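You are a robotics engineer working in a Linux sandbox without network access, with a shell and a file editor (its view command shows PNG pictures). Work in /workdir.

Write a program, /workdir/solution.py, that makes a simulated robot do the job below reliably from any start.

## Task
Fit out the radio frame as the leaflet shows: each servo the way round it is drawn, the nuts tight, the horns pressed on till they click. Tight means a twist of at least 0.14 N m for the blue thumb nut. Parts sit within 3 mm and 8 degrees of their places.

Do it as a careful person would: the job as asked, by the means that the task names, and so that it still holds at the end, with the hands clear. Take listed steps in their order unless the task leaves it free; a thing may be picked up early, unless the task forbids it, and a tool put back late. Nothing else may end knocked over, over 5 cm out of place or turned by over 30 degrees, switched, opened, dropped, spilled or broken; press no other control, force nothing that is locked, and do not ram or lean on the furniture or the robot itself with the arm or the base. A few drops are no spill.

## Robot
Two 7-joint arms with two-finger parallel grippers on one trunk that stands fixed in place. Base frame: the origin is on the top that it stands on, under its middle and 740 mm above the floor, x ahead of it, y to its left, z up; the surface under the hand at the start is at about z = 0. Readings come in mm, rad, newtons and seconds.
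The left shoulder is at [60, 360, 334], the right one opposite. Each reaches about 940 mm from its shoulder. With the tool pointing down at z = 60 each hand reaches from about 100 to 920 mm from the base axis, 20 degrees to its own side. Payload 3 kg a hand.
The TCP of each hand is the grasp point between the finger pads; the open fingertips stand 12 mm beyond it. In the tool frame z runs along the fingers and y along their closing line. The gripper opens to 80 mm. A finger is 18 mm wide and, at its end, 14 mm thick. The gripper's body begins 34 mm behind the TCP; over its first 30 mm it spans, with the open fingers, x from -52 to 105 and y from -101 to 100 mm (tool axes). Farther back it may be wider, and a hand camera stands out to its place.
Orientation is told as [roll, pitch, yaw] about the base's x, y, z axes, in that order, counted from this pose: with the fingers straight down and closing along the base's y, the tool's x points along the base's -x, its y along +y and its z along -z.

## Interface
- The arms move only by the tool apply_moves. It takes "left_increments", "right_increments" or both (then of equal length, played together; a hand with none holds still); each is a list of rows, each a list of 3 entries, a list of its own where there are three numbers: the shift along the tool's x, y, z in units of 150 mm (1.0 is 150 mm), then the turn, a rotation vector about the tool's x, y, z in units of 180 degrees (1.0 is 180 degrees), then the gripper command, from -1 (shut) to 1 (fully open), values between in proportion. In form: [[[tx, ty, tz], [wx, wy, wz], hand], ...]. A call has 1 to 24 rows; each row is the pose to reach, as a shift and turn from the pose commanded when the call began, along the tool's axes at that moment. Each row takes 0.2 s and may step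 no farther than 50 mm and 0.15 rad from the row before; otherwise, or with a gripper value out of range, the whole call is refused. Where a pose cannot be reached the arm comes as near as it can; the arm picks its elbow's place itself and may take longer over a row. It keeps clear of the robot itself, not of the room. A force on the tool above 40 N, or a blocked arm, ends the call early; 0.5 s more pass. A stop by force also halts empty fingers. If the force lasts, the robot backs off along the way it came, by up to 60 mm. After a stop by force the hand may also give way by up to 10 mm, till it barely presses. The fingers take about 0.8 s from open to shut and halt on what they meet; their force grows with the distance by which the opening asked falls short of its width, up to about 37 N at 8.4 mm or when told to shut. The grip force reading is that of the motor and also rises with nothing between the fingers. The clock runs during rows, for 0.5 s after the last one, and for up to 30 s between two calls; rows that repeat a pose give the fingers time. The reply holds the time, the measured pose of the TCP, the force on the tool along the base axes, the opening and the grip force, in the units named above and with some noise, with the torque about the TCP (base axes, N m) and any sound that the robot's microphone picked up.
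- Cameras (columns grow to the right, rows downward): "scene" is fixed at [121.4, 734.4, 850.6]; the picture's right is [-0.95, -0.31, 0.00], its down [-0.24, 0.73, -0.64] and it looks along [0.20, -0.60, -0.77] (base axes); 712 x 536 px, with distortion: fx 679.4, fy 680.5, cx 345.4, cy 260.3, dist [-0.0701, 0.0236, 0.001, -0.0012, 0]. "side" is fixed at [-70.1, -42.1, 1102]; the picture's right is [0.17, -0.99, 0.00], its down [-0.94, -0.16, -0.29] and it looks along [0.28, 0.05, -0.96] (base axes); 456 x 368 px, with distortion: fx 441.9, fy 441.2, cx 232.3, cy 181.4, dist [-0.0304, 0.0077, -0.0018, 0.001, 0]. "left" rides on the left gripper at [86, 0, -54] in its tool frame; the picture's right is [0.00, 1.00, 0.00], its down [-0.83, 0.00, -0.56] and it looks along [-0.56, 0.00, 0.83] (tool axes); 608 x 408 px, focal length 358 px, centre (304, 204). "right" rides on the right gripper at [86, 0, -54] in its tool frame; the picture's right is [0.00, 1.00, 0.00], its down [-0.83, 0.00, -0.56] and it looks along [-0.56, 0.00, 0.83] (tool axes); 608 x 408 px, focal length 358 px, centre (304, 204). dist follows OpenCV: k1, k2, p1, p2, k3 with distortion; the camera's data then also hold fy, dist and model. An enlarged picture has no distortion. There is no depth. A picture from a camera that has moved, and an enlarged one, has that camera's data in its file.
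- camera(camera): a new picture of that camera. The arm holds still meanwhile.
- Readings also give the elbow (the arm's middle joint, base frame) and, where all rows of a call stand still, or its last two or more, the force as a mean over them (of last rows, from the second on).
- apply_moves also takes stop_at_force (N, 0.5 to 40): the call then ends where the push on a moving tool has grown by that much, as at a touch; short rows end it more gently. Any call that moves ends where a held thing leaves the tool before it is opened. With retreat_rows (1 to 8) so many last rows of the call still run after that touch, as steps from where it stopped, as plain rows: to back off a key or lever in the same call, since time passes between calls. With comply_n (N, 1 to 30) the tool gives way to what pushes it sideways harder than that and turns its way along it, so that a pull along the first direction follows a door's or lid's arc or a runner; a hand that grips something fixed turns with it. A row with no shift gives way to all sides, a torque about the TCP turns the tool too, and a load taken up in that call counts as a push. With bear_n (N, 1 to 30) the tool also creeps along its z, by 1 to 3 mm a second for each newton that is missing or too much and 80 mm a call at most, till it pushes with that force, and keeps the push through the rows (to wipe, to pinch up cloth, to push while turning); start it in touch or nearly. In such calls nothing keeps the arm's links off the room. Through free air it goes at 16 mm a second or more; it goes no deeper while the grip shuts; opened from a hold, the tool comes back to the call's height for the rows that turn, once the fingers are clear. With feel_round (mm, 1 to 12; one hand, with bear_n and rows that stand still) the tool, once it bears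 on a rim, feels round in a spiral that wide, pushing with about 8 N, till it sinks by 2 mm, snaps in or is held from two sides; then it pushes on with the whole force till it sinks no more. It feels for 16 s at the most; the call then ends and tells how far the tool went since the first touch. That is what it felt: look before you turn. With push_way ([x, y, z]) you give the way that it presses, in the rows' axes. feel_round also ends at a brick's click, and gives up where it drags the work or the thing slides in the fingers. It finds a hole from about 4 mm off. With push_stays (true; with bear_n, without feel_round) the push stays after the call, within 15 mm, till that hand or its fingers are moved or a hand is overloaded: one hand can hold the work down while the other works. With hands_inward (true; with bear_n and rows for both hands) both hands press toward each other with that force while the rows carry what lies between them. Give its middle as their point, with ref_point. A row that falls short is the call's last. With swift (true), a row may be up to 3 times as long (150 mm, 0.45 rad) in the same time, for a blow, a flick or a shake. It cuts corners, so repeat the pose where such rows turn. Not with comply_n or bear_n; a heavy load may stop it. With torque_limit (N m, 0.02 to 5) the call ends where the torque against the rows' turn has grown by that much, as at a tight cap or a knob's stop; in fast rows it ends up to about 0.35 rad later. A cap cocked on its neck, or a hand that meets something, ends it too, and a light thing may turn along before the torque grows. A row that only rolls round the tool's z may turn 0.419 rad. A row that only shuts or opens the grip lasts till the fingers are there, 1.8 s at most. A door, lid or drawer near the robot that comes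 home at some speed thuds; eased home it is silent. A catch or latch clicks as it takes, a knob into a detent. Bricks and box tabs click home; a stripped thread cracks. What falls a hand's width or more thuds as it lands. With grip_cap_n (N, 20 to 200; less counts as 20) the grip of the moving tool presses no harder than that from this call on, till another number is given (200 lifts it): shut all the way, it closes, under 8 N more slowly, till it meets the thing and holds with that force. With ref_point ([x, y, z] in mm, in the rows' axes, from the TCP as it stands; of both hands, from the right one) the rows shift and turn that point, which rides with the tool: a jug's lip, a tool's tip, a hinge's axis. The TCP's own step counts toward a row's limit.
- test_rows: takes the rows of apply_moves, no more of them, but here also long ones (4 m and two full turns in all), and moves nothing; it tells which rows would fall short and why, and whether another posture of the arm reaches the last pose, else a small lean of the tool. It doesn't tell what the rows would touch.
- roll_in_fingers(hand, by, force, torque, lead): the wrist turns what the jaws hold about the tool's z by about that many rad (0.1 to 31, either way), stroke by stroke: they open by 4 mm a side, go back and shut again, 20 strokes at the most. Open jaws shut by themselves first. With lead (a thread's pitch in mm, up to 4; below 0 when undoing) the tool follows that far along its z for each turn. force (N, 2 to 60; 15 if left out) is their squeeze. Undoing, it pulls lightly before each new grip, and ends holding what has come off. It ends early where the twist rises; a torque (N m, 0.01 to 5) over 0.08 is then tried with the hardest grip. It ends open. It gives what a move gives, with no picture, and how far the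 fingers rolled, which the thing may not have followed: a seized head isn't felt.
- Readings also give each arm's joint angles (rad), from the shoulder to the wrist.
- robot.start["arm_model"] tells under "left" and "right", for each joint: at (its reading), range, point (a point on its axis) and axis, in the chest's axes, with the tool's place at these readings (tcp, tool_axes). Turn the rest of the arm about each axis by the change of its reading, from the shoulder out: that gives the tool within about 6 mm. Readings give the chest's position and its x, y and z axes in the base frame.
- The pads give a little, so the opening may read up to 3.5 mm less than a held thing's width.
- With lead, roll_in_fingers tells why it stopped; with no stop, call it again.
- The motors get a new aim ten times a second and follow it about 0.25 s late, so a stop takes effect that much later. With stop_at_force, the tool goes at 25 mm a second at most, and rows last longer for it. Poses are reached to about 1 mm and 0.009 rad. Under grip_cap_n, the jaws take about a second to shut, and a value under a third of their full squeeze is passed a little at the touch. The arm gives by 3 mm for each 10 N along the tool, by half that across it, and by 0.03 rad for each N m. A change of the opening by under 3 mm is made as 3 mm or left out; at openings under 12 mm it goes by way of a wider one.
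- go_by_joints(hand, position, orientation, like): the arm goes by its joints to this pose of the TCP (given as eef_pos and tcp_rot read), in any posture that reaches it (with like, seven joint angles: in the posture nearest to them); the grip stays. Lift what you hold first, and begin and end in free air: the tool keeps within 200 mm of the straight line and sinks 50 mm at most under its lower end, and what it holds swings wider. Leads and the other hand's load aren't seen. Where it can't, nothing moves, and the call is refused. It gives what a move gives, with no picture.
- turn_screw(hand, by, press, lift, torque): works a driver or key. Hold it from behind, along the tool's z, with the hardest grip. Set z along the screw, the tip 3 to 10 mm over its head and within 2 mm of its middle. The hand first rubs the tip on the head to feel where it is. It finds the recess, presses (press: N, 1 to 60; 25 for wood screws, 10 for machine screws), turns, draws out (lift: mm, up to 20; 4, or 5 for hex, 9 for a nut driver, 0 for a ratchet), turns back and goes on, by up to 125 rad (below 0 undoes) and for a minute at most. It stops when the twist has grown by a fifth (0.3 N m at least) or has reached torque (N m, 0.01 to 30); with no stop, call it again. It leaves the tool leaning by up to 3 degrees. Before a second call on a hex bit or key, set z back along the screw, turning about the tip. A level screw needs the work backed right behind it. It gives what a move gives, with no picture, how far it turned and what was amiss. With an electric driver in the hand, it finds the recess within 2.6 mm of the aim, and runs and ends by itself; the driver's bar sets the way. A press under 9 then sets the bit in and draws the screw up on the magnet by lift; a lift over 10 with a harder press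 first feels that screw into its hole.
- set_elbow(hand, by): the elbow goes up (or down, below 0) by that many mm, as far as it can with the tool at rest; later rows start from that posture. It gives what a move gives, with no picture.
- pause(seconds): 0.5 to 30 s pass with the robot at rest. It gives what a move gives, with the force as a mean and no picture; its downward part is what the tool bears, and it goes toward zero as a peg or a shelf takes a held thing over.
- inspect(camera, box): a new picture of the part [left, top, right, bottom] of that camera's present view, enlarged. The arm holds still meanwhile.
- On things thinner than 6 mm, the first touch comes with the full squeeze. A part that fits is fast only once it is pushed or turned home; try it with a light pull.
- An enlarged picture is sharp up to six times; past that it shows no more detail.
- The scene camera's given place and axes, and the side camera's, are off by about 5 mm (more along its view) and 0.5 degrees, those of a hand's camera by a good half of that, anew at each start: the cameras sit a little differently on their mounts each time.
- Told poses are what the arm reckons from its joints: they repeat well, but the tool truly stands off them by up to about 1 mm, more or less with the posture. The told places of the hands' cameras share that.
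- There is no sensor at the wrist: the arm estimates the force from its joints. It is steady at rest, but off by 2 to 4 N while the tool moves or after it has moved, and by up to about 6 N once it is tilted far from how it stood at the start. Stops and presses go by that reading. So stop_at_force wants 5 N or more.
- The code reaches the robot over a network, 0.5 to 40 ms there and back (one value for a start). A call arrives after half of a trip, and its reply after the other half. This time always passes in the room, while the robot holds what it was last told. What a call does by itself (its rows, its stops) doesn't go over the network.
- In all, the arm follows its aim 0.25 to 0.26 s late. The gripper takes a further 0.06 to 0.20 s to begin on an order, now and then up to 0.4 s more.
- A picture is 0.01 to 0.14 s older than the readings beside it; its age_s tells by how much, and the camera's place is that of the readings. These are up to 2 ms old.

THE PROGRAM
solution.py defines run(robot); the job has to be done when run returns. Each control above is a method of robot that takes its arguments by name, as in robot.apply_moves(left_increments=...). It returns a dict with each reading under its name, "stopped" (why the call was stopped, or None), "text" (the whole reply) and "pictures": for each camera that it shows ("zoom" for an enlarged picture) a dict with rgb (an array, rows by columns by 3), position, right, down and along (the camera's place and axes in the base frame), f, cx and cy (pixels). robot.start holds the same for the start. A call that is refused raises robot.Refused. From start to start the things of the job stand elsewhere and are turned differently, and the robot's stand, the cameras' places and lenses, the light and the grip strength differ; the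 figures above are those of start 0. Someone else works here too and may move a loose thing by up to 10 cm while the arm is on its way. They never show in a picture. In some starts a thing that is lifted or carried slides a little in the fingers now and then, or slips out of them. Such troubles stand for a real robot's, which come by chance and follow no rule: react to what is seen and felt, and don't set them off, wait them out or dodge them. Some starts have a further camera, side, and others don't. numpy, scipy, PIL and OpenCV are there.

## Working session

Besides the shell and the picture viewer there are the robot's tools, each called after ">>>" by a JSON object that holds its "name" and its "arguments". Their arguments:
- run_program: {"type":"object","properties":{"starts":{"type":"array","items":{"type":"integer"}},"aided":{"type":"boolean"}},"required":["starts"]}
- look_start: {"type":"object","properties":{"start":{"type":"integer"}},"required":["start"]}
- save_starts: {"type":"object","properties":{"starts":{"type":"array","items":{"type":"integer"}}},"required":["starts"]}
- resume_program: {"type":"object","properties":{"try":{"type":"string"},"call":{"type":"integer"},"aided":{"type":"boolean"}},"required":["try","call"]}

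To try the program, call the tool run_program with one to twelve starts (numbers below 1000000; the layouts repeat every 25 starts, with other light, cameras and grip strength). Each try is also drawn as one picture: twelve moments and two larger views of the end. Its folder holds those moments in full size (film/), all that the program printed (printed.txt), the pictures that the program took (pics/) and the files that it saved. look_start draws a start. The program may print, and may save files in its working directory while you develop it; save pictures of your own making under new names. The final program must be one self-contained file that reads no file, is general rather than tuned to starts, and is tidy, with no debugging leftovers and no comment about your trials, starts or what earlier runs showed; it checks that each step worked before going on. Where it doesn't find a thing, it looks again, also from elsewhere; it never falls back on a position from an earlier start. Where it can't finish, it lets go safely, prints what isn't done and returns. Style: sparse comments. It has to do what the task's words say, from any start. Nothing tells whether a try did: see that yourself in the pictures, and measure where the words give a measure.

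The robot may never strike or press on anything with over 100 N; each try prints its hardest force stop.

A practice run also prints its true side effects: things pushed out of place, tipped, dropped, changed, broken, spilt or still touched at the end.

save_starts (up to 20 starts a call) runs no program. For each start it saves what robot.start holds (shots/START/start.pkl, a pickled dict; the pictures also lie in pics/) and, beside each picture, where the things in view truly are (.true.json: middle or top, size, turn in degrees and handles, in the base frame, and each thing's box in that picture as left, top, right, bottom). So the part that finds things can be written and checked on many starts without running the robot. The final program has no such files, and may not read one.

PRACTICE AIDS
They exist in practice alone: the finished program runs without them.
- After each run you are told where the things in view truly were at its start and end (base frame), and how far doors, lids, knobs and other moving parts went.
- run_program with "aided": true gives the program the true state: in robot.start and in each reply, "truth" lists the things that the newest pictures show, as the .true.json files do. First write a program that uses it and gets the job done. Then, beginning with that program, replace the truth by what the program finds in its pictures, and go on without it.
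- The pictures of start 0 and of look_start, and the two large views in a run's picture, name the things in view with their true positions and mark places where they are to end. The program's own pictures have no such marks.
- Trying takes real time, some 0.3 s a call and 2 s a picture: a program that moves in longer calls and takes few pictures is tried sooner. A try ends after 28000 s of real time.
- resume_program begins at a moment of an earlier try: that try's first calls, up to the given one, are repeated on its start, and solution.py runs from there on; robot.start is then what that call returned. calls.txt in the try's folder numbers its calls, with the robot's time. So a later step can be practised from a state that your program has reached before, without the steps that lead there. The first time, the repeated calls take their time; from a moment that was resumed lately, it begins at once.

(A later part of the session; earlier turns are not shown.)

View /workdir/v/a.png

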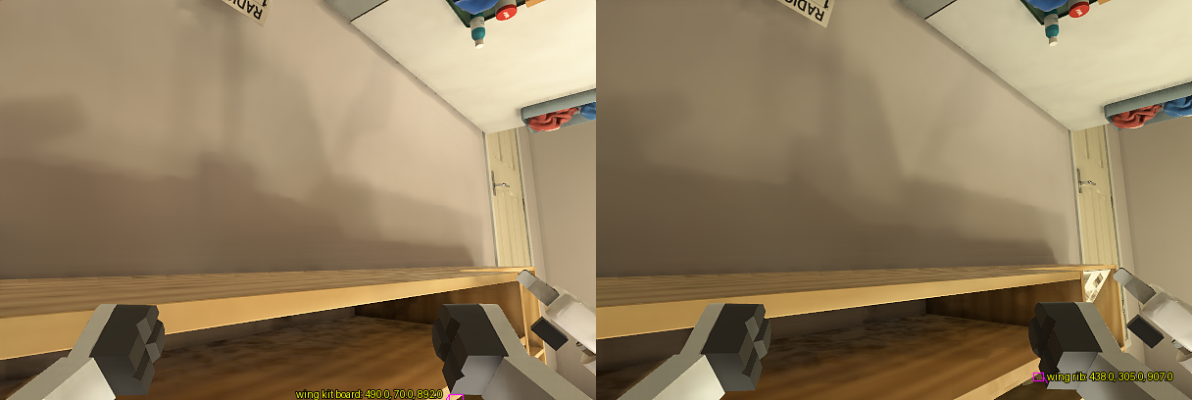

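```bash
cd /workdir; wc -l src/*.py; cat src/a_geom.py src/b_arm.py
```

```text
  171 src/a_geom.py
  110 src/b_arm.py
  409 src/c_vision.py
  237 src/d_parts.py
  231 src/e_rig.py
  339 src/f_bench.py
  161 src/g_plan.py
  330 src/h_job.py
 1988 total
"""Fits out the radio frame: servos, clamp bars, thumb nuts, horns, receiver, battery, weight.

Lengths are in mm, angles in rad, and poses are 4x4 matrices in the robot's base frame.
"""
import heapq
import itertools

import cv2
import numpy as np
from scipy.spatial.transform import Rotation

DEG = np.pi / 180
HANDS = ('left', 'right')
UP = np.array([0., 0., 1.])


class Trouble(Exception):
    """A step did not work out."""


# ---------------------------------------------------------------- geometry

def rot(axis, angle):
    angle = np.asarray(angle, float)
    i, j = (axis + 1) % 3, (axis + 2) % 3
    R = np.zeros(angle.shape + (3, 3))
    R[..., axis, axis] = 1
    R[..., i, i] = R[..., j, j] = np.cos(angle)
    R[..., j, i] = np.sin(angle)
    R[..., i, j] = -R[..., j, i]
    return R


def pose(R=np.eye(3), p=(0, 0, 0)):
    T = np.eye(4)
    T[:3, :3], T[:3, 3] = R, p
    return T


def shift(x=0., y=0., z=0.):
    return pose(p=(x, y, z))


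def turn_x(angle):
    return pose(rot(0, angle))


def turn_y(angle):
    return pose(rot(1, angle))


def turn_z(angle):
    return pose(rot(2, angle))


def inv(T):
    return pose(T[:3, :3].T, -T[:3, :3].T @ T[:3, 3])


def carry(T, points):
    return np.asarray(points, float) @ T[:3, :3].T + T[:3, 3]


def spread(poses, points):
    """The points as each of the poses carries them."""
    return points[:, :3] @ poses[:, :3, :3].transpose(0, 2, 1) + poses[:, None, :3, 3]


def norm(v):
    return np.sqrt(np.einsum('...i,...i', v, v))


def unit(v):
    return v / np.maximum(norm(v), 1e-9)[..., None]


def rotvec(R):
    return Rotation.from_matrix(R[:3, :3]).as_rotvec()


def twist(d):
    return pose(Rotation.from_rotvec(d[3:]).as_matrix(), d[:3])


def apart(A, B):
    """Distance and angle between two poses."""
    return norm(A[:3, 3] - B[:3, 3]), norm(rotvec(inv(A) @ B))


def heading(T):
    return np.arctan2(T[1, 0], T[0, 0])


def lean(T):
    return np.arccos(np.clip(T[2, 2], -1, 1))


def wrap(angle):
    return (angle + np.pi) % (2 * np.pi) - np.pi


def swing(a, b):
    """The least rotation that takes direction a to direction b."""
    axis = np.cross(a, b)
    return Rotation.from_rotvec(unit(axis) * np.arctan2(norm(axis), a @ b)).as_matrix()


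def other(hand):
    return 'right' if hand == 'left' else 'left'


DOWN = pose(np.diag([-1., 1., -1.]))


class Solid:
    """A box, or a cylinder about its z axis."""

    def __init__(self, T, half, round_=False):
        self.T, self.half, self.round = T, np.array(half, float), round_

    def moved(self, T):
        return Solid(T @ self.T, self.half, self.round)

    def local(self, points):
        return (points - self.T[:3, 3]) @ self.T[:3, :3]

    def distance(self, points):
        x, y, z = (np.abs(points @ axis - self.T[:3, 3] @ axis) for axis in self.T[:3, :3].T)
        if self.round:
            x, y = np.sqrt(x * x + y * y), 0.
        x, y, z = x - self.half[0], y - self.half[1], z - self.half[2]
        outside = np.sqrt(np.maximum(x, 0) ** 2 + np.maximum(y, 0) ** 2 + np.maximum(z, 0) ** 2)
        return outside + np.minimum(np.maximum(np.maximum(x, y), z), 0)

    def hides(self, points, eye, grow=0.):
        """Which points this solid screens from the eye."""
        p = self.local(points)
        d = self.local(eye) - p
        d[np.abs(d) < 1e-9] = 1e-9
        half = np.maximum(self.half + grow, .05)
        a, b = (-half - p) / d, (half - p) / d
        near, far = np.minimum(a, b).max(1), np.maximum(a, b).min(1)
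        if self.round:
            dd = np.sum(d[:, :2] ** 2, 1)
            mid = -np.sum(p[:, :2] * d[:, :2], 1) / dd
            span = np.sqrt(np.maximum(mid ** 2 - (np.sum(p[:, :2] ** 2, 1) - half[0] ** 2) / dd, 0))
            near, far = np.maximum(near, mid - span), np.minimum(far, mid + span)
        return (np.maximum(near, 0) < np.minimum(far, 1))


def block(x, y, z):
    ends = np.array([x, y, z], float)
    return Solid(pose(p=ends.mean(1)), np.abs(ends[:, 1] - ends[:, 0]) / 2)


def post(x, y, radius, z):
    return Solid(shift(x, y, np.mean(z)), (radius, radius, abs(z[1] - z[0]) / 2), True)


def clearance(centres, radii, solids, far=60.):
    """Least gap between each set of spheres (..., n, 3) and the solids, up to what counts as far."""
    gap = np.full(centres.shape[:-2], far)
    flat = centres.reshape(-1, 3)
    low, high = np.transpose([(column.min(), column.max()) for column in flat.T]) + np.outer((-1, 1), radii.max() + far)
    for solid in solids:
        reach = np.abs(solid.T[:3, :3]) @ solid.half
        if np.all(solid.T[:3, 3] + reach > low) and np.all(solid.T[:3, 3] - reach < high):
            gap = np.minimum(gap, (solid.distance(flat).reshape(centres.shape[:-1]) - radii).min(-1))
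    return gap


# ---------------------------------------------------------------- arm kinematics

FINGERTIP = 12.
CAMERA_SLANT = 34
BACKWARD_LEAN = 1.22
PALM = np.array([(0, y, -57, 23) for y in np.linspace(-82, 82, 9)]
                + [(0, y, -85, 33) for y in np.linspace(-70, 70, 5)]
                + [(-40, y, -56, 16) for y in (-18, 0, 18)] + [(-30, 0, -80, 26)]
                + [(88, -10, -76, 26), (88, 10, -76, 26), (65, 0, -75, 24), (45, 0, -125, 40)], float)
# Spheres round the links: the link, its joint (shoulder, elbow, wrist), offset, radius,
# and the further berth that the robot keeps there from its own parts.
LINKS = np.array([(0, 0, 0, -70, 0, 62, 16), (1, 0, 0, 70, 0, 62, 31), (1, 0, 0, 35, 70, 62, 0),
                  (1, 0, 0, 0, 140, 62, 0), (1, 0, 0, 0, 220, 62, 0), (2, 1, -40, -30, -40, 60, 0),
                  (2, 1, 0, -58, 0, 57, 0), (3, 1, 0, 58, 0, 57, 22), (3, 1, -60, 20, 60, 60, 15),
                  (4, 2, 0, 0, -240, 60, 19), (4, 2, 0, 35, -175, 55, 0), (4, 2, 0, 70, -115, 42, 0),
                  (4, 2, 0, 80, -55, 42, 9), (4, 2, 0, 78, 0, 54, 11), (4, 2, 0, 10, 0, 56, 54),
                  (5, 2, -86, 0, -35, 48, 0), (5, 2, -86, 0, 15, 48, 0), (5, 2, -88, 0, 72, 47, 3)], float)
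RADII, BERTHS = np.r_[LINKS[:, 5], PALM[:, 3]], np.r_[LINKS[:, 6], np.full(len(PALM), 8)]


def finger_spheres(opening):
    tips = [(x, y, z, 2) for x in (-7, 0, 7) for y in (2, 7, 12) for z in (10, 4, -3)]
    shanks = [(x, y, z, 6) for x in (-4.5, 4.5) for y, z in ((13, -9), (17, -16), (21, -23), (21, -31))]
    one = np.array(tips + shanks, float) + (0, opening / 2, 0, 0)
    return np.vstack([one, one * (1, -1, 1, 1)])


def finger_solids(opening):
    inner = opening / 2
    return [block((-x, x), (side * (inner + y0), side * (inner + y1)), z) for side in (-1, 1)
            for x, y0, y1, z in ((9.5, -.5, 17, (-7, FINGERTIP)), (11, 7, 27, (-37, -5)))]


class Arm:
    """Forward and inverse kinematics, taken from the robot's own arm model."""

    def __init__(self, model, chest):
        axes, points = np.array(model['axis'], float), np.array(model['point'], float)
        tool = pose(np.array(model['tool_axes'], float).T, model['tcp'])
        for i, angle in enumerate(model['at']):
            R = Rotation.from_rotvec(-angle * unit(axes[i])).as_matrix()
            undo = pose(R, points[i] - R @ points[i])
            axes[i + 1:], points[i + 1:] = axes[i + 1:] @ R.T, carry(undo, points[i + 1:])
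            tool = undo @ tool
        self.sign = np.sign([axes[i, 2 - i % 2] for i in range(7)])
        self.limits = np.array(model['range'], float)
        self.limits[1, 0] = max(self.limits[1, 0], -BACKWARD_LEAN)
        self.shoulder = points[0] + chest
        self.upper = (points[3] - points[0]) * (1, 0, 1)
        self.fore = (points[4] - points[3]) * (1, 0, 1)
        self.tip = (tool[:3, 3] - points[4]) * (1, 0, 1)
        self.tool = Rotation.from_matrix(tool[:3, :3]).as_matrix()

    def frames(self, q):
        angles, R = np.atleast_2d(q) * self.sign, [np.eye(3)]
        for i in range(7):
            R.append(R[-1] @ rot(2 - i % 2, angles[:, i]))
        R = np.stack(R[1:], 1)
        elbow = self.shoulder + R[:, 2] @ self.upper
        wrist = elbow + R[:, 3] @ self.fore
        return R, np.stack([np.broadcast_to(self.shoulder, elbow.shape), elbow, wrist], 1)

    def tool_poses(self, q):
        R, joints = self.frames(q)
        T = np.tile(np.eye(4), (len(R), 1, 1))
        T[:, :3, :3], T[:, :3, 3] = R[:, 6] @ self.tool, joints[:, 2] + R[:, 5] @ self.tip
        return T

    def sphere_centres(self, q):
        R, joints = self.frames(q)
        link, joint = LINKS[:, :2].astype(int).T
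        links = joints[:, joint] + np.einsum('nkij,kj->nki', R[:, link], LINKS[:, 2:5])
        return np.concatenate([links, spread(self.tool_poses(q), PALM)], 1)

    def postures(self, T, step=.04):
        """All postures that reach the pose, sampled along the last joint."""
        t7 = np.arange(*self.limits[6], step) * self.sign[6]
        R6 = T[:3, :3] @ self.tool.T @ rot(2, -t7)
        d = T[:3, 3] - R6 @ self.tip - self.shoulder
        a, b = norm(self.upper), norm(self.fore)
        found = []
        with np.errstate(invalid='ignore'):
            t4 = (np.arccos((np.sum(d * d, 1) - a * a - b * b) / (2 * a * b))
                  + np.arctan2(*self.upper[::2]) - np.arctan2(*self.fore[::2]))
            u = rot(1, -t4) @ self.upper + self.fore
            v = np.einsum('nij,ni->nj', R6, d)
            for bend in (1, -1):
                t6 = wrap(bend * np.arccos(u[:, 2] / norm(v[:, ::2])) - np.arctan2(v[:, 0], v[:, 2]))
                w = np.einsum('nij,nj->ni', rot(1, t6), v)
                t5 = wrap(np.arctan2(0, u[:, 0]) - np.arctan2(w[:, 1], w[:, 0]))
                R3 = R6 @ rot(1, -t6) @ rot(2, -t5) @ rot(1, -t4)
                for s in (1, -1):
                    found.append(np.stack([np.arctan2(s * R3[:, 1, 2], s * R3[:, 0, 2]),
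                                           s * np.arccos(R3[:, 2, 2]),
                                           np.arctan2(s * R3[:, 2, 1], -s * R3[:, 2, 0]),
                                           t4, t5, t6, t7], 1))
            q = np.vstack(found) * self.sign
            return q[self.room(q).min(1) > .03]

    def room(self, q):
        return np.minimum(q - self.limits[:, 0], self.limits[:, 1] - q)

    def strain(self, q):
        """How awkward postures are: near a joint's end, a straight wrist, a swung elbow."""
        tight = np.maximum(1 - self.room(q) / (.4, .3, .4, .12, .4, .3, .4), 0)
        straight = np.maximum(1 - q[:, 5] / .45, 0)
        return (3 * np.sum(tight ** 2, 1) + np.minimum(straight, 1.3) ** 2
                + .08 * (q[:, 0] ** 2 + q[:, 2] ** 2 + q[:, 4] ** 2) + 3 * np.maximum(np.abs(q[:, 2]) - 1, 0) ** 2)
```

```bash
cd /workdir; cat src/e_rig.py
```

```text
# ---------------------------------------------------------------- the robot

PARKED = np.array([0, -1.1, 0, 2.46, 0, 1.78, 0])
FOLDED = np.array([0, -1.1, 0, 2.82, 0, 1.42, 0])
READY = np.array([0, -.6, 0, 2.65, 0, 1.09, 0])
JOINT_WEIGHTS = np.array([1, 1.5, 1, 1, .5, .5, .3])
NO_LOAD = np.zeros((0, 4))


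def shortest_path(nodes, clear):
    """Joins the first posture to the second by way of the others, testing only the steps that matter."""
    length = norm((nodes[:, None] - nodes) * JOINT_WEIGHTS) + .25
    length[1, 1] = 0
    queue, reached = [(0., 0., [0])], set()
    while queue:
        _, gone, path = heapq.heappop(queue)
        last = path[-1]
        if last in reached or (last and not clear(*nodes[path[-2:]])):
            continue
        if last == 1:
            return nodes[path]
        reached.add(last)
        for k in set(range(len(nodes))) - reached:
            heapq.heappush(queue, (gone + length[last, k] + length[k, 1], gone + length[last, k], path + [k]))
    return None


class Rig:
    """Both arms and their cameras, with planned moves that keep clear of given solids."""

    def __init__(self, robot):
        self.robot, self.now = robot, robot.start
        chest = np.array(self.now['chest position'], float)
        self.arms = {hand: Arm(self.now['arm_model'][hand], chest) for hand in HANDS}
        self.lens = {hand: self.now['pictures'][hand] for hand in HANDS}
        self.camera = {hand: inv(self.tool(hand)) @ camera_pose(self.lens[hand]) for hand in HANDS}
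        self.aim = {hand: self.tool(hand) for hand in HANDS}
        self.white = {hand: np.ones(3) for hand in HANDS}
        self.opening = {hand: 80. for hand in HANDS}
        self.load = {hand: NO_LOAD for hand in HANDS}
        self.parked = {hand: PARKED for hand in HANDS}
        self.active, self.sounds, self.chance = 'left', '', np.random.default_rng(0)
        self.body = [post(0, 0, 54, (0, 42)), block((-115, 69), (-26, 26), (72, 116)),
                     block((-200, 0), (-30, 30), (0, 900))]
        for x, y, z in (arm.shoulder for arm in self.arms.values()):
            self.body += [post(x, y, 80, (0, 25)), post(x, y, 68, (0, z)),
                          block((x - 155, x + 10), (y - 95, y + 95), (0, 110))]

    def call(self, name, **arguments):
        try:
            reply = getattr(self.robot, name)(**arguments)
        except self.robot.Refused as refusal:
            raise Trouble(f'{name} was refused: {refusal}') from None
        if 'left_eef_pos' in reply:
            self.now = reply
        self.sounds += f" {reply.get('heard') or ''}".rstrip()
        return reply

    def tool(self, hand):
        R = Rotation.from_euler('xyz', self.now[hand + '_tcp_rot']).as_matrix()
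        return pose(R, self.now[hand + '_eef_pos']) @ DOWN

    def joints(self, hand):
        return np.array(self.now[hand + '_joint angles'], float)

    def gap(self, hand):
        return self.now[hand + '_finger_gap']

    def force(self, hand):
        return np.array(self.now[hand + '_ft_force'], float)

    # -- planning

    def hand_spheres(self, hand):
        return np.vstack([PALM, finger_spheres(self.gap(hand)), self.load[hand]])

    def arm_gaps(self, hand, q, solids, twin_at):
        """For each posture, the links' clearance from the solids, and from the berth that the robot gives itself."""
        own, twin = self.arms[hand].sphere_centres(q), self.arms[other(hand)].sphere_centres(twin_at)
        wide = RADII + BERTHS

        def between(first, others):
            return (norm(own[:, first:, None] - others[:, None]) - wide[first:, None] - wide[:others.shape[1]]).min((1, 2))

        outer = clearance(own[:, 4:len(LINKS)], LINKS[4:, 5], solids + self.body) - 8
        return outer, np.min([between(11, own[:, :5]) - 5, between(4, twin),
                              clearance(own[:, 9:], wide[9:] + 20, self.body[3:]),
                              clearance(own[:, 4:], RADII[4:] + 8, self.body[:3])], 0)

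    def posture(self, hand, T, solids, near=None, pull=.12):
        """The least awkward clear posture for a pose, as (cost, joints), or None."""
        arm, best = self.arms[hand], (np.inf, None)
        q = arm.postures(T)
        strain = arm.strain(q)
        cost = strain + pull * norm(q - (self.joints(hand) if near is None else near))
        order = np.argsort(cost)
        order = order[strain[order] < 2.2]
        for some in (order[:1], order[1:25:2], order[25::3]):
            some = some[cost[some] < best[0] - .1]
            if len(some):
                outer, inner = self.arm_gaps(hand, q[some], solids, self.parked[other(hand)])
                total = np.where((outer > 10) & (inner > -20), cost[some] + 12 * ramp(inner, 35, -20) ** 2, np.inf)
                best = min(best, (total.min(), q[some[total.argmin()]]), key=lambda entry: entry[0])
        return None if best[1] is None else best

    def whole_gap(self, hand, q, solids, twin_at):
        T, spheres = self.arms[hand].tool_poses(q), self.hand_spheres(hand)
        outer, inner = self.arm_gaps(hand, q, solids, twin_at)
        return np.minimum(clearance(spread(T, spheres), spheres[:, 3], solids + self.body), outer + 6), inner

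    def choose_parking(self, solids):
        for hand, inward in zip(HANDS, (.2, .8)):
            q = PARKED + np.outer(np.linspace(inward, -.4, 13), np.eye(7)[0])
            self.parked[hand] = q[np.argmax(np.minimum(self.whole_gap(hand, q, solids, PARKED)[0], 15).round())]

    def route(self, hand, goal, solids):
        """Postures that lead to the goal in straight, clear joint moves."""
        arm, start = self.arms[hand], self.joints(hand)

        def gaps(q):
            return np.transpose(self.whole_gap(hand, q, solids, self.joints(other(hand))))

        def clear(a, b):
            q = np.linspace(a, b, int(np.abs(a - b)[:6].max() / .03 + abs(a - b)[6] / .15) + 3)
            z = arm.tool_poses(q)[:, 2, 3]
            return z.min() > min(z[0], z[-1]) - 35 and np.all(gaps(q) > need)

        need = np.minimum(14, gaps(np.array([start, goal])).min(0) - 3)
        vias = [start + share * (goal - start) + rise * np.array([0, -1, 0, -.3, 0, 1.3, 0])
                for share in (0, .25, .5, .75, 1) for rise in (.1, .25, .5)]
        vias += [np.r_[end[0], shape[1:6], end[6]] for end in (start, goal) for shape in (READY, FOLDED)]
        chance, ready = self.chance, np.r_[READY[:6], goal[6]]
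        for extra, slack in ((0, 0), (40, 0), (100, 8), (100, 12)):
            need = need - (slack / 4, slack)
            vias += list(chance.dirichlet((1, 1, 1), extra) @ (start, goal, ready) + chance.normal(0, .3, (extra, 7)))
            nodes = np.clip(vias, arm.limits[:, 0] + .08, arm.limits[:, 1] - .08)
            nodes = nodes[arm.tool_poses(nodes)[:, 2, 3] < 450]
            path = shortest_path(np.vstack([start, goal, nodes[np.all(gaps(nodes) > need + 4, 1)]]), clear)
            if path is not None:
                return path
        raise Trouble(f'no clear way for the {hand} arm')

    # -- moving

    def hop(self, hand, a, b):
        """Goes from one posture to the next; what the robot refuses is done in halves, and at last by rows."""
        T = self.arms[hand].tool_poses(b)[0]
        try:
            reply = self.call('go_by_joints', hand=hand, position=T[:3, 3].tolist(), like=b.tolist(),
                              orientation=Rotation.from_matrix((T @ DOWN)[:3, :3]).as_euler('xyz').tolist())
            self.aim[hand] = self.tool(hand) if reply['stopped'] else T
        except Trouble:
            if np.max(np.abs(b - a) * JOINT_WEIGHTS) > .3:
                self.hop(hand, a, (a + b) / 2)
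                return self.hop(hand, (a + b) / 2, b)
            self.check_reach(hand, T)
            reply = self.line(hand, T)
        if reply['stopped']:
            raise Trouble(reply['stopped'])

    def follow(self, hand, goal, solids):
        path = self.route(hand, goal, solids)
        for first, last in zip(path, path[1:]):
            legs = np.linspace(first, last, int(np.abs(last - first)[:6].max() / 1.2) + 2)
            for a, b in zip(legs, legs[1:]):
                self.hop(hand, a, b)

    def park(self, hand, solids):
        T = self.arms[hand].tool_poses(self.parked[hand])[0]
        if apart(T, self.tool(hand))[0] > 10:
            self.follow(hand, np.r_[self.parked[hand][0], FOLDED[1:]], solids)
            self.line(hand, T, 40)

    def travel(self, hand, goal, solids):
        """Takes an arm to a posture, with the other one parked out of its way."""
        self.park(other(hand), solids)
        self.active = hand
        self.follow(hand, goal, solids)

    def increments(self, hand, steps):
        command = float(np.clip(self.opening[hand] / 40 - 1, -1, 1))
        return {hand + '_increments': [[(T[:3, 3] / 150).tolist(), (rotvec(T) / np.pi).tolist(), command] for T in steps]}

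    def steps_to(self, hand, goal, stride):
        way = inv(self.aim[hand]) @ goal
        d = np.r_[way[:3, 3], rotvec(way)]
        n = int(np.clip(np.ceil(max(norm(d[:3]) / stride, norm(d[3:]) / .12)), 1, 24))
        return [twist(d * i / n) for i in range(1, n + 1)]

    def check_reach(self, hand, goal):
        if 'fall short' in self.call('test_rows', **self.increments(hand, self.steps_to(hand, goal, 20)))['text']:
            raise Trouble(f'the {hand} hand would fall short')

    def rows(self, hand, steps, **options):
        """Plays poses given in the tool's present axes."""
        reply = self.call('apply_moves', **self.increments(hand, steps), **options)
        if reply['stopped'] and 'as far along' in reply['stopped']:
            way = steps[-1][:3, 3]
            share = carry(inv(self.aim[hand]), self.tool(hand)[:3, 3]) @ way / max(way @ way, 1e-6)
            self.aim[hand] = self.aim[hand] @ twist(share * np.r_[way, rotvec(steps[-1])])
        elif reply['stopped'] or 'bear_n' in options or 'comply_n' in options:
            self.aim[hand] = self.tool(hand)
        else:
            self.aim[hand] = self.aim[hand] @ steps[-1]
        return reply

    def line(self, hand, goal, stride=20., **options):
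        return self.rows(hand, self.steps_to(hand, goal, stride), **options)

    def grip(self, hand, opening, **options):
        self.opening[hand] = opening
        self.rows(hand, [np.eye(4)] * 2, **options)
        return self.gap(hand)

    # -- seeing

    def look(self, hand, centre=None, width=None):
        """A picture from a hand's camera, enlarged to so many mm round a point if one is given."""
        tool = self.tool(hand)
        if centre is None:
            picture = self.call('camera', camera=hand)['pictures'][hand]
        else:
            whole = View(self.lens[hand], tool, self.camera[hand])
            centre = np.array(centre, float)
            size = whole.size * np.clip(width * whole.f / whole.depth(centre) / whole.size[1], 1 / 6, 1)
            corner = np.clip(whole.project(centre) - size / 2, 0, whole.size - size)
            picture = self.call('inspect', camera=hand, box=np.r_[corner, corner + size].tolist())['pictures']['zoom']
        fingers = [solid.moved(tool) for solid in finger_solids(self.gap(hand))]
        return View(picture, tool, self.camera[hand], fingers, self.white[hand])
```

```bash
cd /workdir; cat src/f_bench.py
```

```text
# ---------------------------------------------------------------- finding things on the bench

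FAR = 3000
SURE = .62
TABLE = block((-FAR, FAR), (-FAR, FAR), (-100, 0))
CLUTTER = block((-FAR, FAR), (-FAR, FAR), (-100, 70))
MAT = block((-140, 140), (-370, 370), (-30, 0))
BENCH_TOP = block((-340, 330), (-640, 660), (-30, 100))
PEG = [post(0, 0, 6, (-12, -.5))]
RACKS = [block((x - 5, x + 5), (-23, 23), (-12, -.5)) for x in (-55, 55)]
FRAME_SOLIDS = ([block((-x, x), y, (-40, 0)) for x, y in ((50, (-135, 180)), (41, (-172, 205)), (30, (205, 226)))]
                + [block((-27, 27), (RECEIVER_AT - 17, RECEIVER_AT + 17), (0, 6)),
                   block((-40, 40), (BATTERY_AT - 21, BATTERY_AT + 21), (0, 8)), post(0, WEIGHT_AT, 16, (0, 8))]
                + [post(x, y, 3, (0, 24)) for x, y in STUDS])


def surroundings(x, right, left):
    """The wall on the right, the next table on the left and the shelf above, as room to keep out of."""
    return [block((-FAR, FAR), (-FAR, right), (0, FAR)), block((-FAR, FAR), (left, FAR), (0, 120)),
            block((x, FAR), (-FAR, FAR), (700, FAR))]


class Part:
    def __init__(self, kind, T, score):
        self.kind, self.T, self.score, self.seat = kind, T, score, None

    @property
    def centre(self):
        return self.kind.centre(self.T)

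    def solids(self):
        return self.kind.shape.placed(self.T)


class Bench:
    """What is known of the things in front of the robot, and the looks that find it out."""

    def __init__(self, rig):
        self.rig = rig
        self.parts, self.stands, self.last_seen = [], [], []
        self.frame = self.mat = self.shaft_sides = None
        self.room = surroundings(300, -517, 520)
        self.leaflet = [block((450, FAR), (-FAR, FAR), (0, 130)), block((520, FAR), (-FAR, FAR), (0, 268))]
        self.whim, self.visited, self.unlucky, self.frame_lost = 0., [], [], False

    def fixed(self, without=None):
        solids = [TABLE] + self.stands
        if self.frame is not None:
            solids += [MAT.moved(self.mat)] + [solid.moved(self.frame) for solid in FRAME_SOLIDS]
        return solids + [s for p in self.parts if p.seat is not None and p is not without for s in p.solids()]

    def loose(self, without=None):
        solids = self.room + self.leaflet + self.rig.body
        return solids + [s for p in self.parts if p.seat is None and p is not without for s in p.solids()]

    def bounds(self):
        """What the arms keep clear of on their way from place to place."""
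        return [CLUTTER] + self.room + self.leaflet

    def screens(self, point, without=None, radius=90):
        return [s for s in self.fixed(without)[1:] + self.loose(without) if s.distance(point) < radius]

    def levels(self, point):
        inset = -MAT.moved(self.mat @ shift(z=15)).distance(np.r_[point[:2], MAT_TOP])
        return [0.] * int(inset < 14) + [MAT_TOP, STAND_TOP, FRAME_TOP] * int(inset > -5)

    def go(self, hand, q):
        self.visited = [(hand, self.rig.arms[hand].tool_poses(q)[0])]
        self.rig.travel(hand, q, self.bounds())

    def misgivings(self, hand, T):
        """An extra cost that makes a new attempt differ from those that failed."""
        return self.whim * self.rig.chance.random() + sum(
            3 * ramp(np.dot(apart(T, failed), (1 / 40, 3)), 1, 0) for by, failed in self.unlucky if by == hand)

    def best_posture(self, choices):
        """Of (cost, hand, tool pose) choices the easiest one, as (hand, tool pose, joints)."""
        rig, best = self.rig, (np.inf,)
        choices = [(cost + .6 * (hand != rig.active) + self.misgivings(hand, T), hand, T) for cost, hand, T in choices]
        for cost, hand, T in sorted(choices, key=lambda choice: choice[0]):
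            spheres = rig.hand_spheres(hand)
            if cost < best[0] and clearance(carry(T, spheres[:, :3]), spheres[:, 3], self.bounds() + rig.body) > 16:
                found = rig.posture(hand, T, self.bounds())
                if found and cost + found[0] < best[0]:
                    best = (cost + found[0], hand, T, found[1])
        if len(best) == 1:
            raise Trouble('no arm gets there')
        return best[1:]

    def vantage(self, point, distance, slants, hands=HANDS, yaws=range(0, 360, 30), unlike=(), without=None):
        """Brings a camera to look at a point, at one of the slants from the vertical; returns its hand."""
        choices, screens = [], [s for s in self.screens(point, without, 300) if s.distance(point) > 12]
        for hand, yaw, slant, farther in itertools.product(hands, yaws, slants, (0, 60, 130)):
            T = turn_z(yaw * DEG) @ turn_y((CAMERA_SLANT - slant) * DEG) @ DOWN
            camera = T @ self.rig.camera[hand]
            eye = point - (distance + farther) * camera[:3, 2]
            apart_by = min([np.arccos(camera[:3, 2] @ view.T[:3, 2] - 1e-9) for view in unlike] + [np.pi]) / DEG
            if apart_by > 22:
                hidden = any(solid.hides(point[None], eye, 6)[0] for solid in screens)
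                cost = .15 * slants.index(slant) + farther / 100 + 3 * hidden + 1.5 * ramp(apart_by, 45, 22)
                choices.append((cost, hand, shift(*eye - camera[:3, 3]) @ T))
        hand, _, q = self.best_posture(choices)
        self.go(hand, q)
        return hand

    # -- the mat, the frame and the leaflet

    def take_stock(self):
        self.rig.choose_parking(self.bounds())
        views = self.persist(self.overview)
        for hand in HANDS:
            self.persist(self.calibrate, hand)
            for view in views[hand]:
                view.T = view.tool @ self.rig.camera[hand]
        self.spot_mat(views['left'] + views['right'], self.frame)
        self.persist(self.read_leaflet)
        self.search(KIT)

    def persist(self, step, *arguments):
        """Tries a look again, from other places, if it fails."""
        for whim in (0., 1., 2., 3.):
            self.whim = whim
            try:
                return step(*arguments)
            except Trouble as trouble:
                reason = trouble
            finally:
                self.whim = 0.
        raise reason

    def overview(self):
        rig, views = self.rig, {}
        for hand, side in (('right', -1), ('left', 1)):
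            views[hand] = [rig.look(self.vantage(np.array([310., side * y, 0]), 430, (0, 12, 24), [hand],
                                                 range(-60, 61, 30))) for y in (310, 70)]
            white = np.float32(white_of(views[hand]))
            rig.white[hand] = rig.white[hand] * white
            for view in views[hand]:
                view.rgb, view.cache = view.rgb / white, {}
        frame = self.spot_frame(views['left'] + views['right'])
        self.spot_mat(views['left'] + views['right'], frame)
        x, y = self.mat[:2, 3]
        self.frame, self.room = frame, surroundings(x + 10, y - 665, y + 665)
        self.leaflet = [solid.moved(shift(x - 300)) for solid in self.leaflet]
        rig.choose_parking(self.bounds())
        return views

    def spot_mat(self, views, frame):
        mats = [T for T in footprint(views, 'green', MAT_TOP) if apart(T, frame)[0] < 250]
        if not mats:
            raise Trouble('the mat is not to be seen')
        self.mat = mats[0] @ turn_z(np.pi * (mats[0][0, 0] < 0))

    def spot_frame(self, views):
        found = []
        for patch, way in itertools.product(footprint(views, 'wood', FRAME_TOP), (0, np.pi)):
            T = patch @ turn_z(way) @ shift(y=-27)
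            view = max(views, key=lambda v: v.sees(carry(T, FRAME.edges[:, :3])).sum())
            poses = [T @ turn_z(angle * DEG) for angle in range(-8, 9, 2)]
            T = fit(FRAME, sweep(FRAME, np.zeros(3), poses, [view], 130, 3.)[0][1], [view], (6, 4, 2, 1.5), LEVEL)
            found.append((edge_share(FRAME, T, view), T))
        share, T = max(found, key=lambda entry: entry[0], default=(0, None))
        if share < .45:
            raise Trouble('the radio frame is not to be seen')
        return T

    def move_frame(self, T):
        for part in self.parts:
            if part.seat is not None:
                part.T = T @ inv(self.frame) @ part.T
        self.frame = T

    def find_frame(self):
        self.move_frame(self.spot_frame([self.rig.look(self.vantage(self.frame[:3, 3], 400, (0, 12, 24)))]))
        self.frame_lost = False

    def track_frame(self, views, screens=()):
        """Follows a small slide of the frame; returns its pose as this camera sees it."""
        screens = [*screens, *(s for p in self.parts if p.seat is not None for s in p.solids())]

        def from_start(slide, reaches):
            T = fit(FRAME, self.frame @ slide, views, reaches, LEVEL, screens=screens)
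            seen = fit(FRAME, T, views, (1, .8, .6), (1, 1, .3, .002, .002, .002), screens=screens)
            return edge_share(FRAME, seen, views[0], screens) - .01 * apart(T, self.frame)[0], T, seen

        fits = [from_start(shift(), (1.5, 1))]
        if fits[0][0] < .85:
            fits += [from_start(shift(x, y), (4, 3, 2, 1)) for x in (-4, 0, 4) for y in (-4, 0, 4)]
        share, T, seen = max(fits, key=lambda entry: entry[0])
        if share < .55:
            self.frame_lost = True
            raise Trouble('the radio frame has moved')
        self.move_frame(shift(*T[:2, 3], FRAME_TOP) @ turn_z(heading(T)))
        return seen

    def calibrate(self, hand):
        rig, views = self.rig, []
        shoulder = rig.arms[hand].shoulder
        point = min(carry(self.frame, np.outer(np.arange(-80, 141, 20), Y)),
                    key=lambda p: abs(norm((p - shoulder)[:2]) - 430))
        outward = np.arctan2(*(point - shoulder)[1::-1]) / DEG
        for yaw, slant in ((-90, 24), (0, 0), (0, 24), (0, 44), (90, 24)):
            self.vantage(point, 190, (slant, slant - 8, slant + 8), [hand], outward + yaw + np.array([0, -10, 10]))
            views.append(rig.look(hand))
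        start = fit(FRAME, self.frame, views, (12, 8), LEVEL)
        mount, T = calibrate(FRAME, start, views, (14, 12, 10, 8, 8, 6, 5, 4, 3, 2, 1.5, 1, .8))
        if min(edge_share(FRAME, fit(FRAME, T, [view], (1,), LEVEL), view) for view in views) < .7:
            raise Trouble('the radio frame does not look as it should')
        rig.camera[hand], self.frame = mount, shift(*T[:2, 3], FRAME_TOP) @ turn_z(heading(T))

    def read_leaflet(self):
        """Finds the leaflet behind the mat, and from its plan view on which side each servo's shaft goes."""
        behind = self.mat @ shift(170, 0, -MAT_TOP)
        hand = self.vantage(carry(behind @ SHEET, (110, 0, 0)), 440, (44, 52, 36), yaws=(0, -15, 15))
        view = self.rig.look(hand)
        poses = [behind @ shift(0, y) @ turn_z(yaw * DEG) @ SHEET for y in range(-160, 161, 40) for yaw in range(-6, 7, 2)]
        fits = [fit(LEAFLET, T, [view], (10, 6, 4, 2), LEVEL)
                for _, T in sweep(LEAFLET, 150 * X, poses, [view], 50, 2.5)[:4]]
        sheet = max(fits, key=lambda T: edge_share(LEAFLET, T, view))
        self.shaft_sides = shaft_sides(self.rig.look(hand, carry(sheet, PLAN_AT), 95), sheet)
        self.leaflet = [block((-2, 299), (-212, 212), (-130, 2)).moved(sheet)]

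    # -- the loose parts

    def missing(self, kinds, score=0.):
        return [kind for kind in kinds if sum(p.kind is kind and p.score > score for p in self.parts) < KIT[kind]]

    def note(self, new):
        """Lists a part, unless a likelier one is known to be there; tells whether it did."""
        rivals = [p for p in self.parts if norm((p.centre - new.centre) * (1, 1, .4)) < 16
                  and (p.kind is new.kind or p.seat is None)]
        if all(p.score < new.score for p in rivals):
            self.parts = [p for p in self.parts if p not in rivals] + [new]
        return new in self.parts

    def forget(self, part):
        self.parts.remove(part)
        self.last_seen = [np.r_[part.centre[:2], MAT_TOP]]

    def search(self, kinds):
        """Looks over the bench, and again from elsewhere, until all parts of these kinds are found."""
        near = carry(self.mat, [(-10, -300, 0), (0, -60, 0), (-110, 130, 0), (-10, 340, 0)])
        far = carry(self.mat, [(-120, 520, 0), (120, 520, 0), (-190, 0, 0), (110, -480, 0), (-110, -480, 0)])
        here = self.last_seen[0] if self.last_seen else self.rig.tool(self.rig.active)[:3, 3]
        near, far = (sorted(spots, key=lambda spot: norm(spot - here)) for spots in (near, far))
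        looks = ([(spot, 330, (0, 12, 24), True) for spot in self.last_seen]
                 + [(spot, 420, (0, 12, 24), bool(self.last_seen)) for spot in near + far]
                 + [(spot, 330, (34, 44, 24), True) for spot in self.last_seen + near + far])
        self.last_seen = []
        for spot, distance, slants, thorough in looks:
            if not self.missing(kinds):
                return
            try:
                self.scan(self.vantage(spot, distance, slants), distance, thorough)
            except Trouble:
                continue

    def scan(self, hand, distance, thorough):
        """Takes one look, and a closer one at each spot that has the colour of a missing part."""
        def known():
            return [solid for part in self.parts if part.score > SURE for solid in part.solids()]

        whole = self.rig.look(hand)
        frame = [solid.moved(self.frame) for solid in FRAME_SOLIDS]
        blobs = whole.blobs(distance, self.rig.body + self.leaflet + known() + ([] if thorough else frame))
        for clue in ('red', 'blue', 'yellow', 'white', 'lime', 'black'):
            kinds, misses = [kind for kind in KIT if clue in kind.clues], 0
            size = max(kind.radius for kind in kinds)
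            for uv in blobs[clue]:
                spot = whole.on_level(uv, FRAME_TOP + 10)
                if min(solid.distance(spot) for solid in frame) > 11:
                    spot = whole.on_level(uv, 22)
                if misses > 2 + 2 * thorough + 2 * (clue == 'black') or not self.missing(kinds, SURE):
                    break
                if (BENCH_TOP.moved(self.mat).distance(spot) > 0 or not whole.inside(uv, 8)
                        or whole.covered(uv[None], known(), 5.)[0]):
                    continue
                view = self.rig.look(hand, spot, 3.2 * size)
                screens = [solid for solid in known() if solid.distance(spot) < 2 * size + 30]
                found = [Part(kind, *kind.recognise([view], spot, max(kind.radius, 16), self.levels(spot), screens, tumbled))
                         for kind in kinds for tumbled in {False, thorough}]
                part = max(found, key=lambda part: part.score)
                shown = view.sees(carry(part.T, part.kind.skin[:, :3]), screens).mean()
                part.score *= min(shown + (.4 if thorough else .1), 1) ** 2
                misses += not (part.score > (.45 if thorough else .55) and self.note(part))

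    def measure(self, part):
        """Fixes a part's pose from two sides."""
        kind, views = part.kind, []
        for _ in range(2):
            hand = self.vantage(part.centre, max(195, 160 + kind.radius), (34, 44, 24, 10, 55), unlike=views, without=part)
            views.append(self.rig.look(hand, part.centre, 2 * kind.radius + 36))
        levels, screens = self.levels(part.centre), self.screens(part.centre, part)
        T, score = kind.recognise(views, part.centre, 20, levels, screens)
        if score < .62:
            T, score = max((T, score), kind.recognise(views, part.centre, 20, levels, screens, True),
                           key=lambda entry: entry[1])
        alone = [likeness(kind.shape, fit(kind.shape, T, [view], play=LEVEL, screens=screens), [view], screens)
                 for view in views]
        if score < .45 or min(alone) < .3:
            self.forget(part)
            raise Trouble(f'the {kind.name} is not where it was')
        part.T, part.score = T, 1.
        if abs(kind.bottom(T) - STAND_TOP) < .5:
            under = shift(*part.centre[:2], STAND_TOP) @ turn_z(heading(T))
            self.stands += [solid.moved(under) for solid in (PEG if kind.round else RACKS)]


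def shaft_sides(view, sheet):
    """Reads the plan view: its nuts give the scale, its battery the nose, and its horns the shafts."""
    x, y = np.meshgrid(np.arange(-30, 30, .25), np.arange(-55, 55, .25), indexing='ij')
    grid = np.stack([x, y, 0 * x], -1) + PLAN_AT

    def colour(points):
        return sample(view.blurred(1), view.project(carry(sheet, points)))

    picture = colour(grid)
    paper = np.median(picture.reshape(-1, 3), 0)
    hue, saturation = hue_and_saturation(picture * paper.mean() / paper)
    blue = np.uint8((np.abs(hue) > 145 * DEG) & (saturation > .15))
    count, _, stats, middles = cv2.connectedComponentsWithStats(cv2.morphologyEx(blue, cv2.MORPH_CLOSE, np.ones((3, 3))))
    largest = 1 + np.argsort(-stats[1:, cv2.CC_STAT_AREA])[:4]
    if count < 5 or stats[largest, cv2.CC_STAT_AREA].min() < 50:
        raise Trouble('the plan on the leaflet is not to be seen')
    nuts = grid[0, 0] + .25 * np.c_[middles[largest, ::-1], np.zeros(4)]
    middle = nuts.mean(0)
    scale = np.abs(nuts - middle).mean(0) / (*STUDS[-1], 1)

    def drawn(x, y):
        return colour(middle + scale * (np.array([x, y, 0]) + 3 * rot(2, np.arange(6))[:, :, 0])).mean(0)

    greenness = [end[1] / end[0] for end in (drawn(0, BATTERY_AT), drawn(0, -BATTERY_AT))]
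    nose = 1 if greenness[0] > greenness[1] else -1
    light = {y: np.log(drawn(16 * nose, y * nose).sum() / drawn(-16 * nose, y * nose).sum()) for y in SLOTS}
    if abs(scale[0] / scale[1] - 1) > .2 or min(map(abs, light.values())) < .3:
        raise Trouble('the plan on the leaflet cannot be read')
    return {y: int(np.sign(value)) for y, value in light.items()}
```

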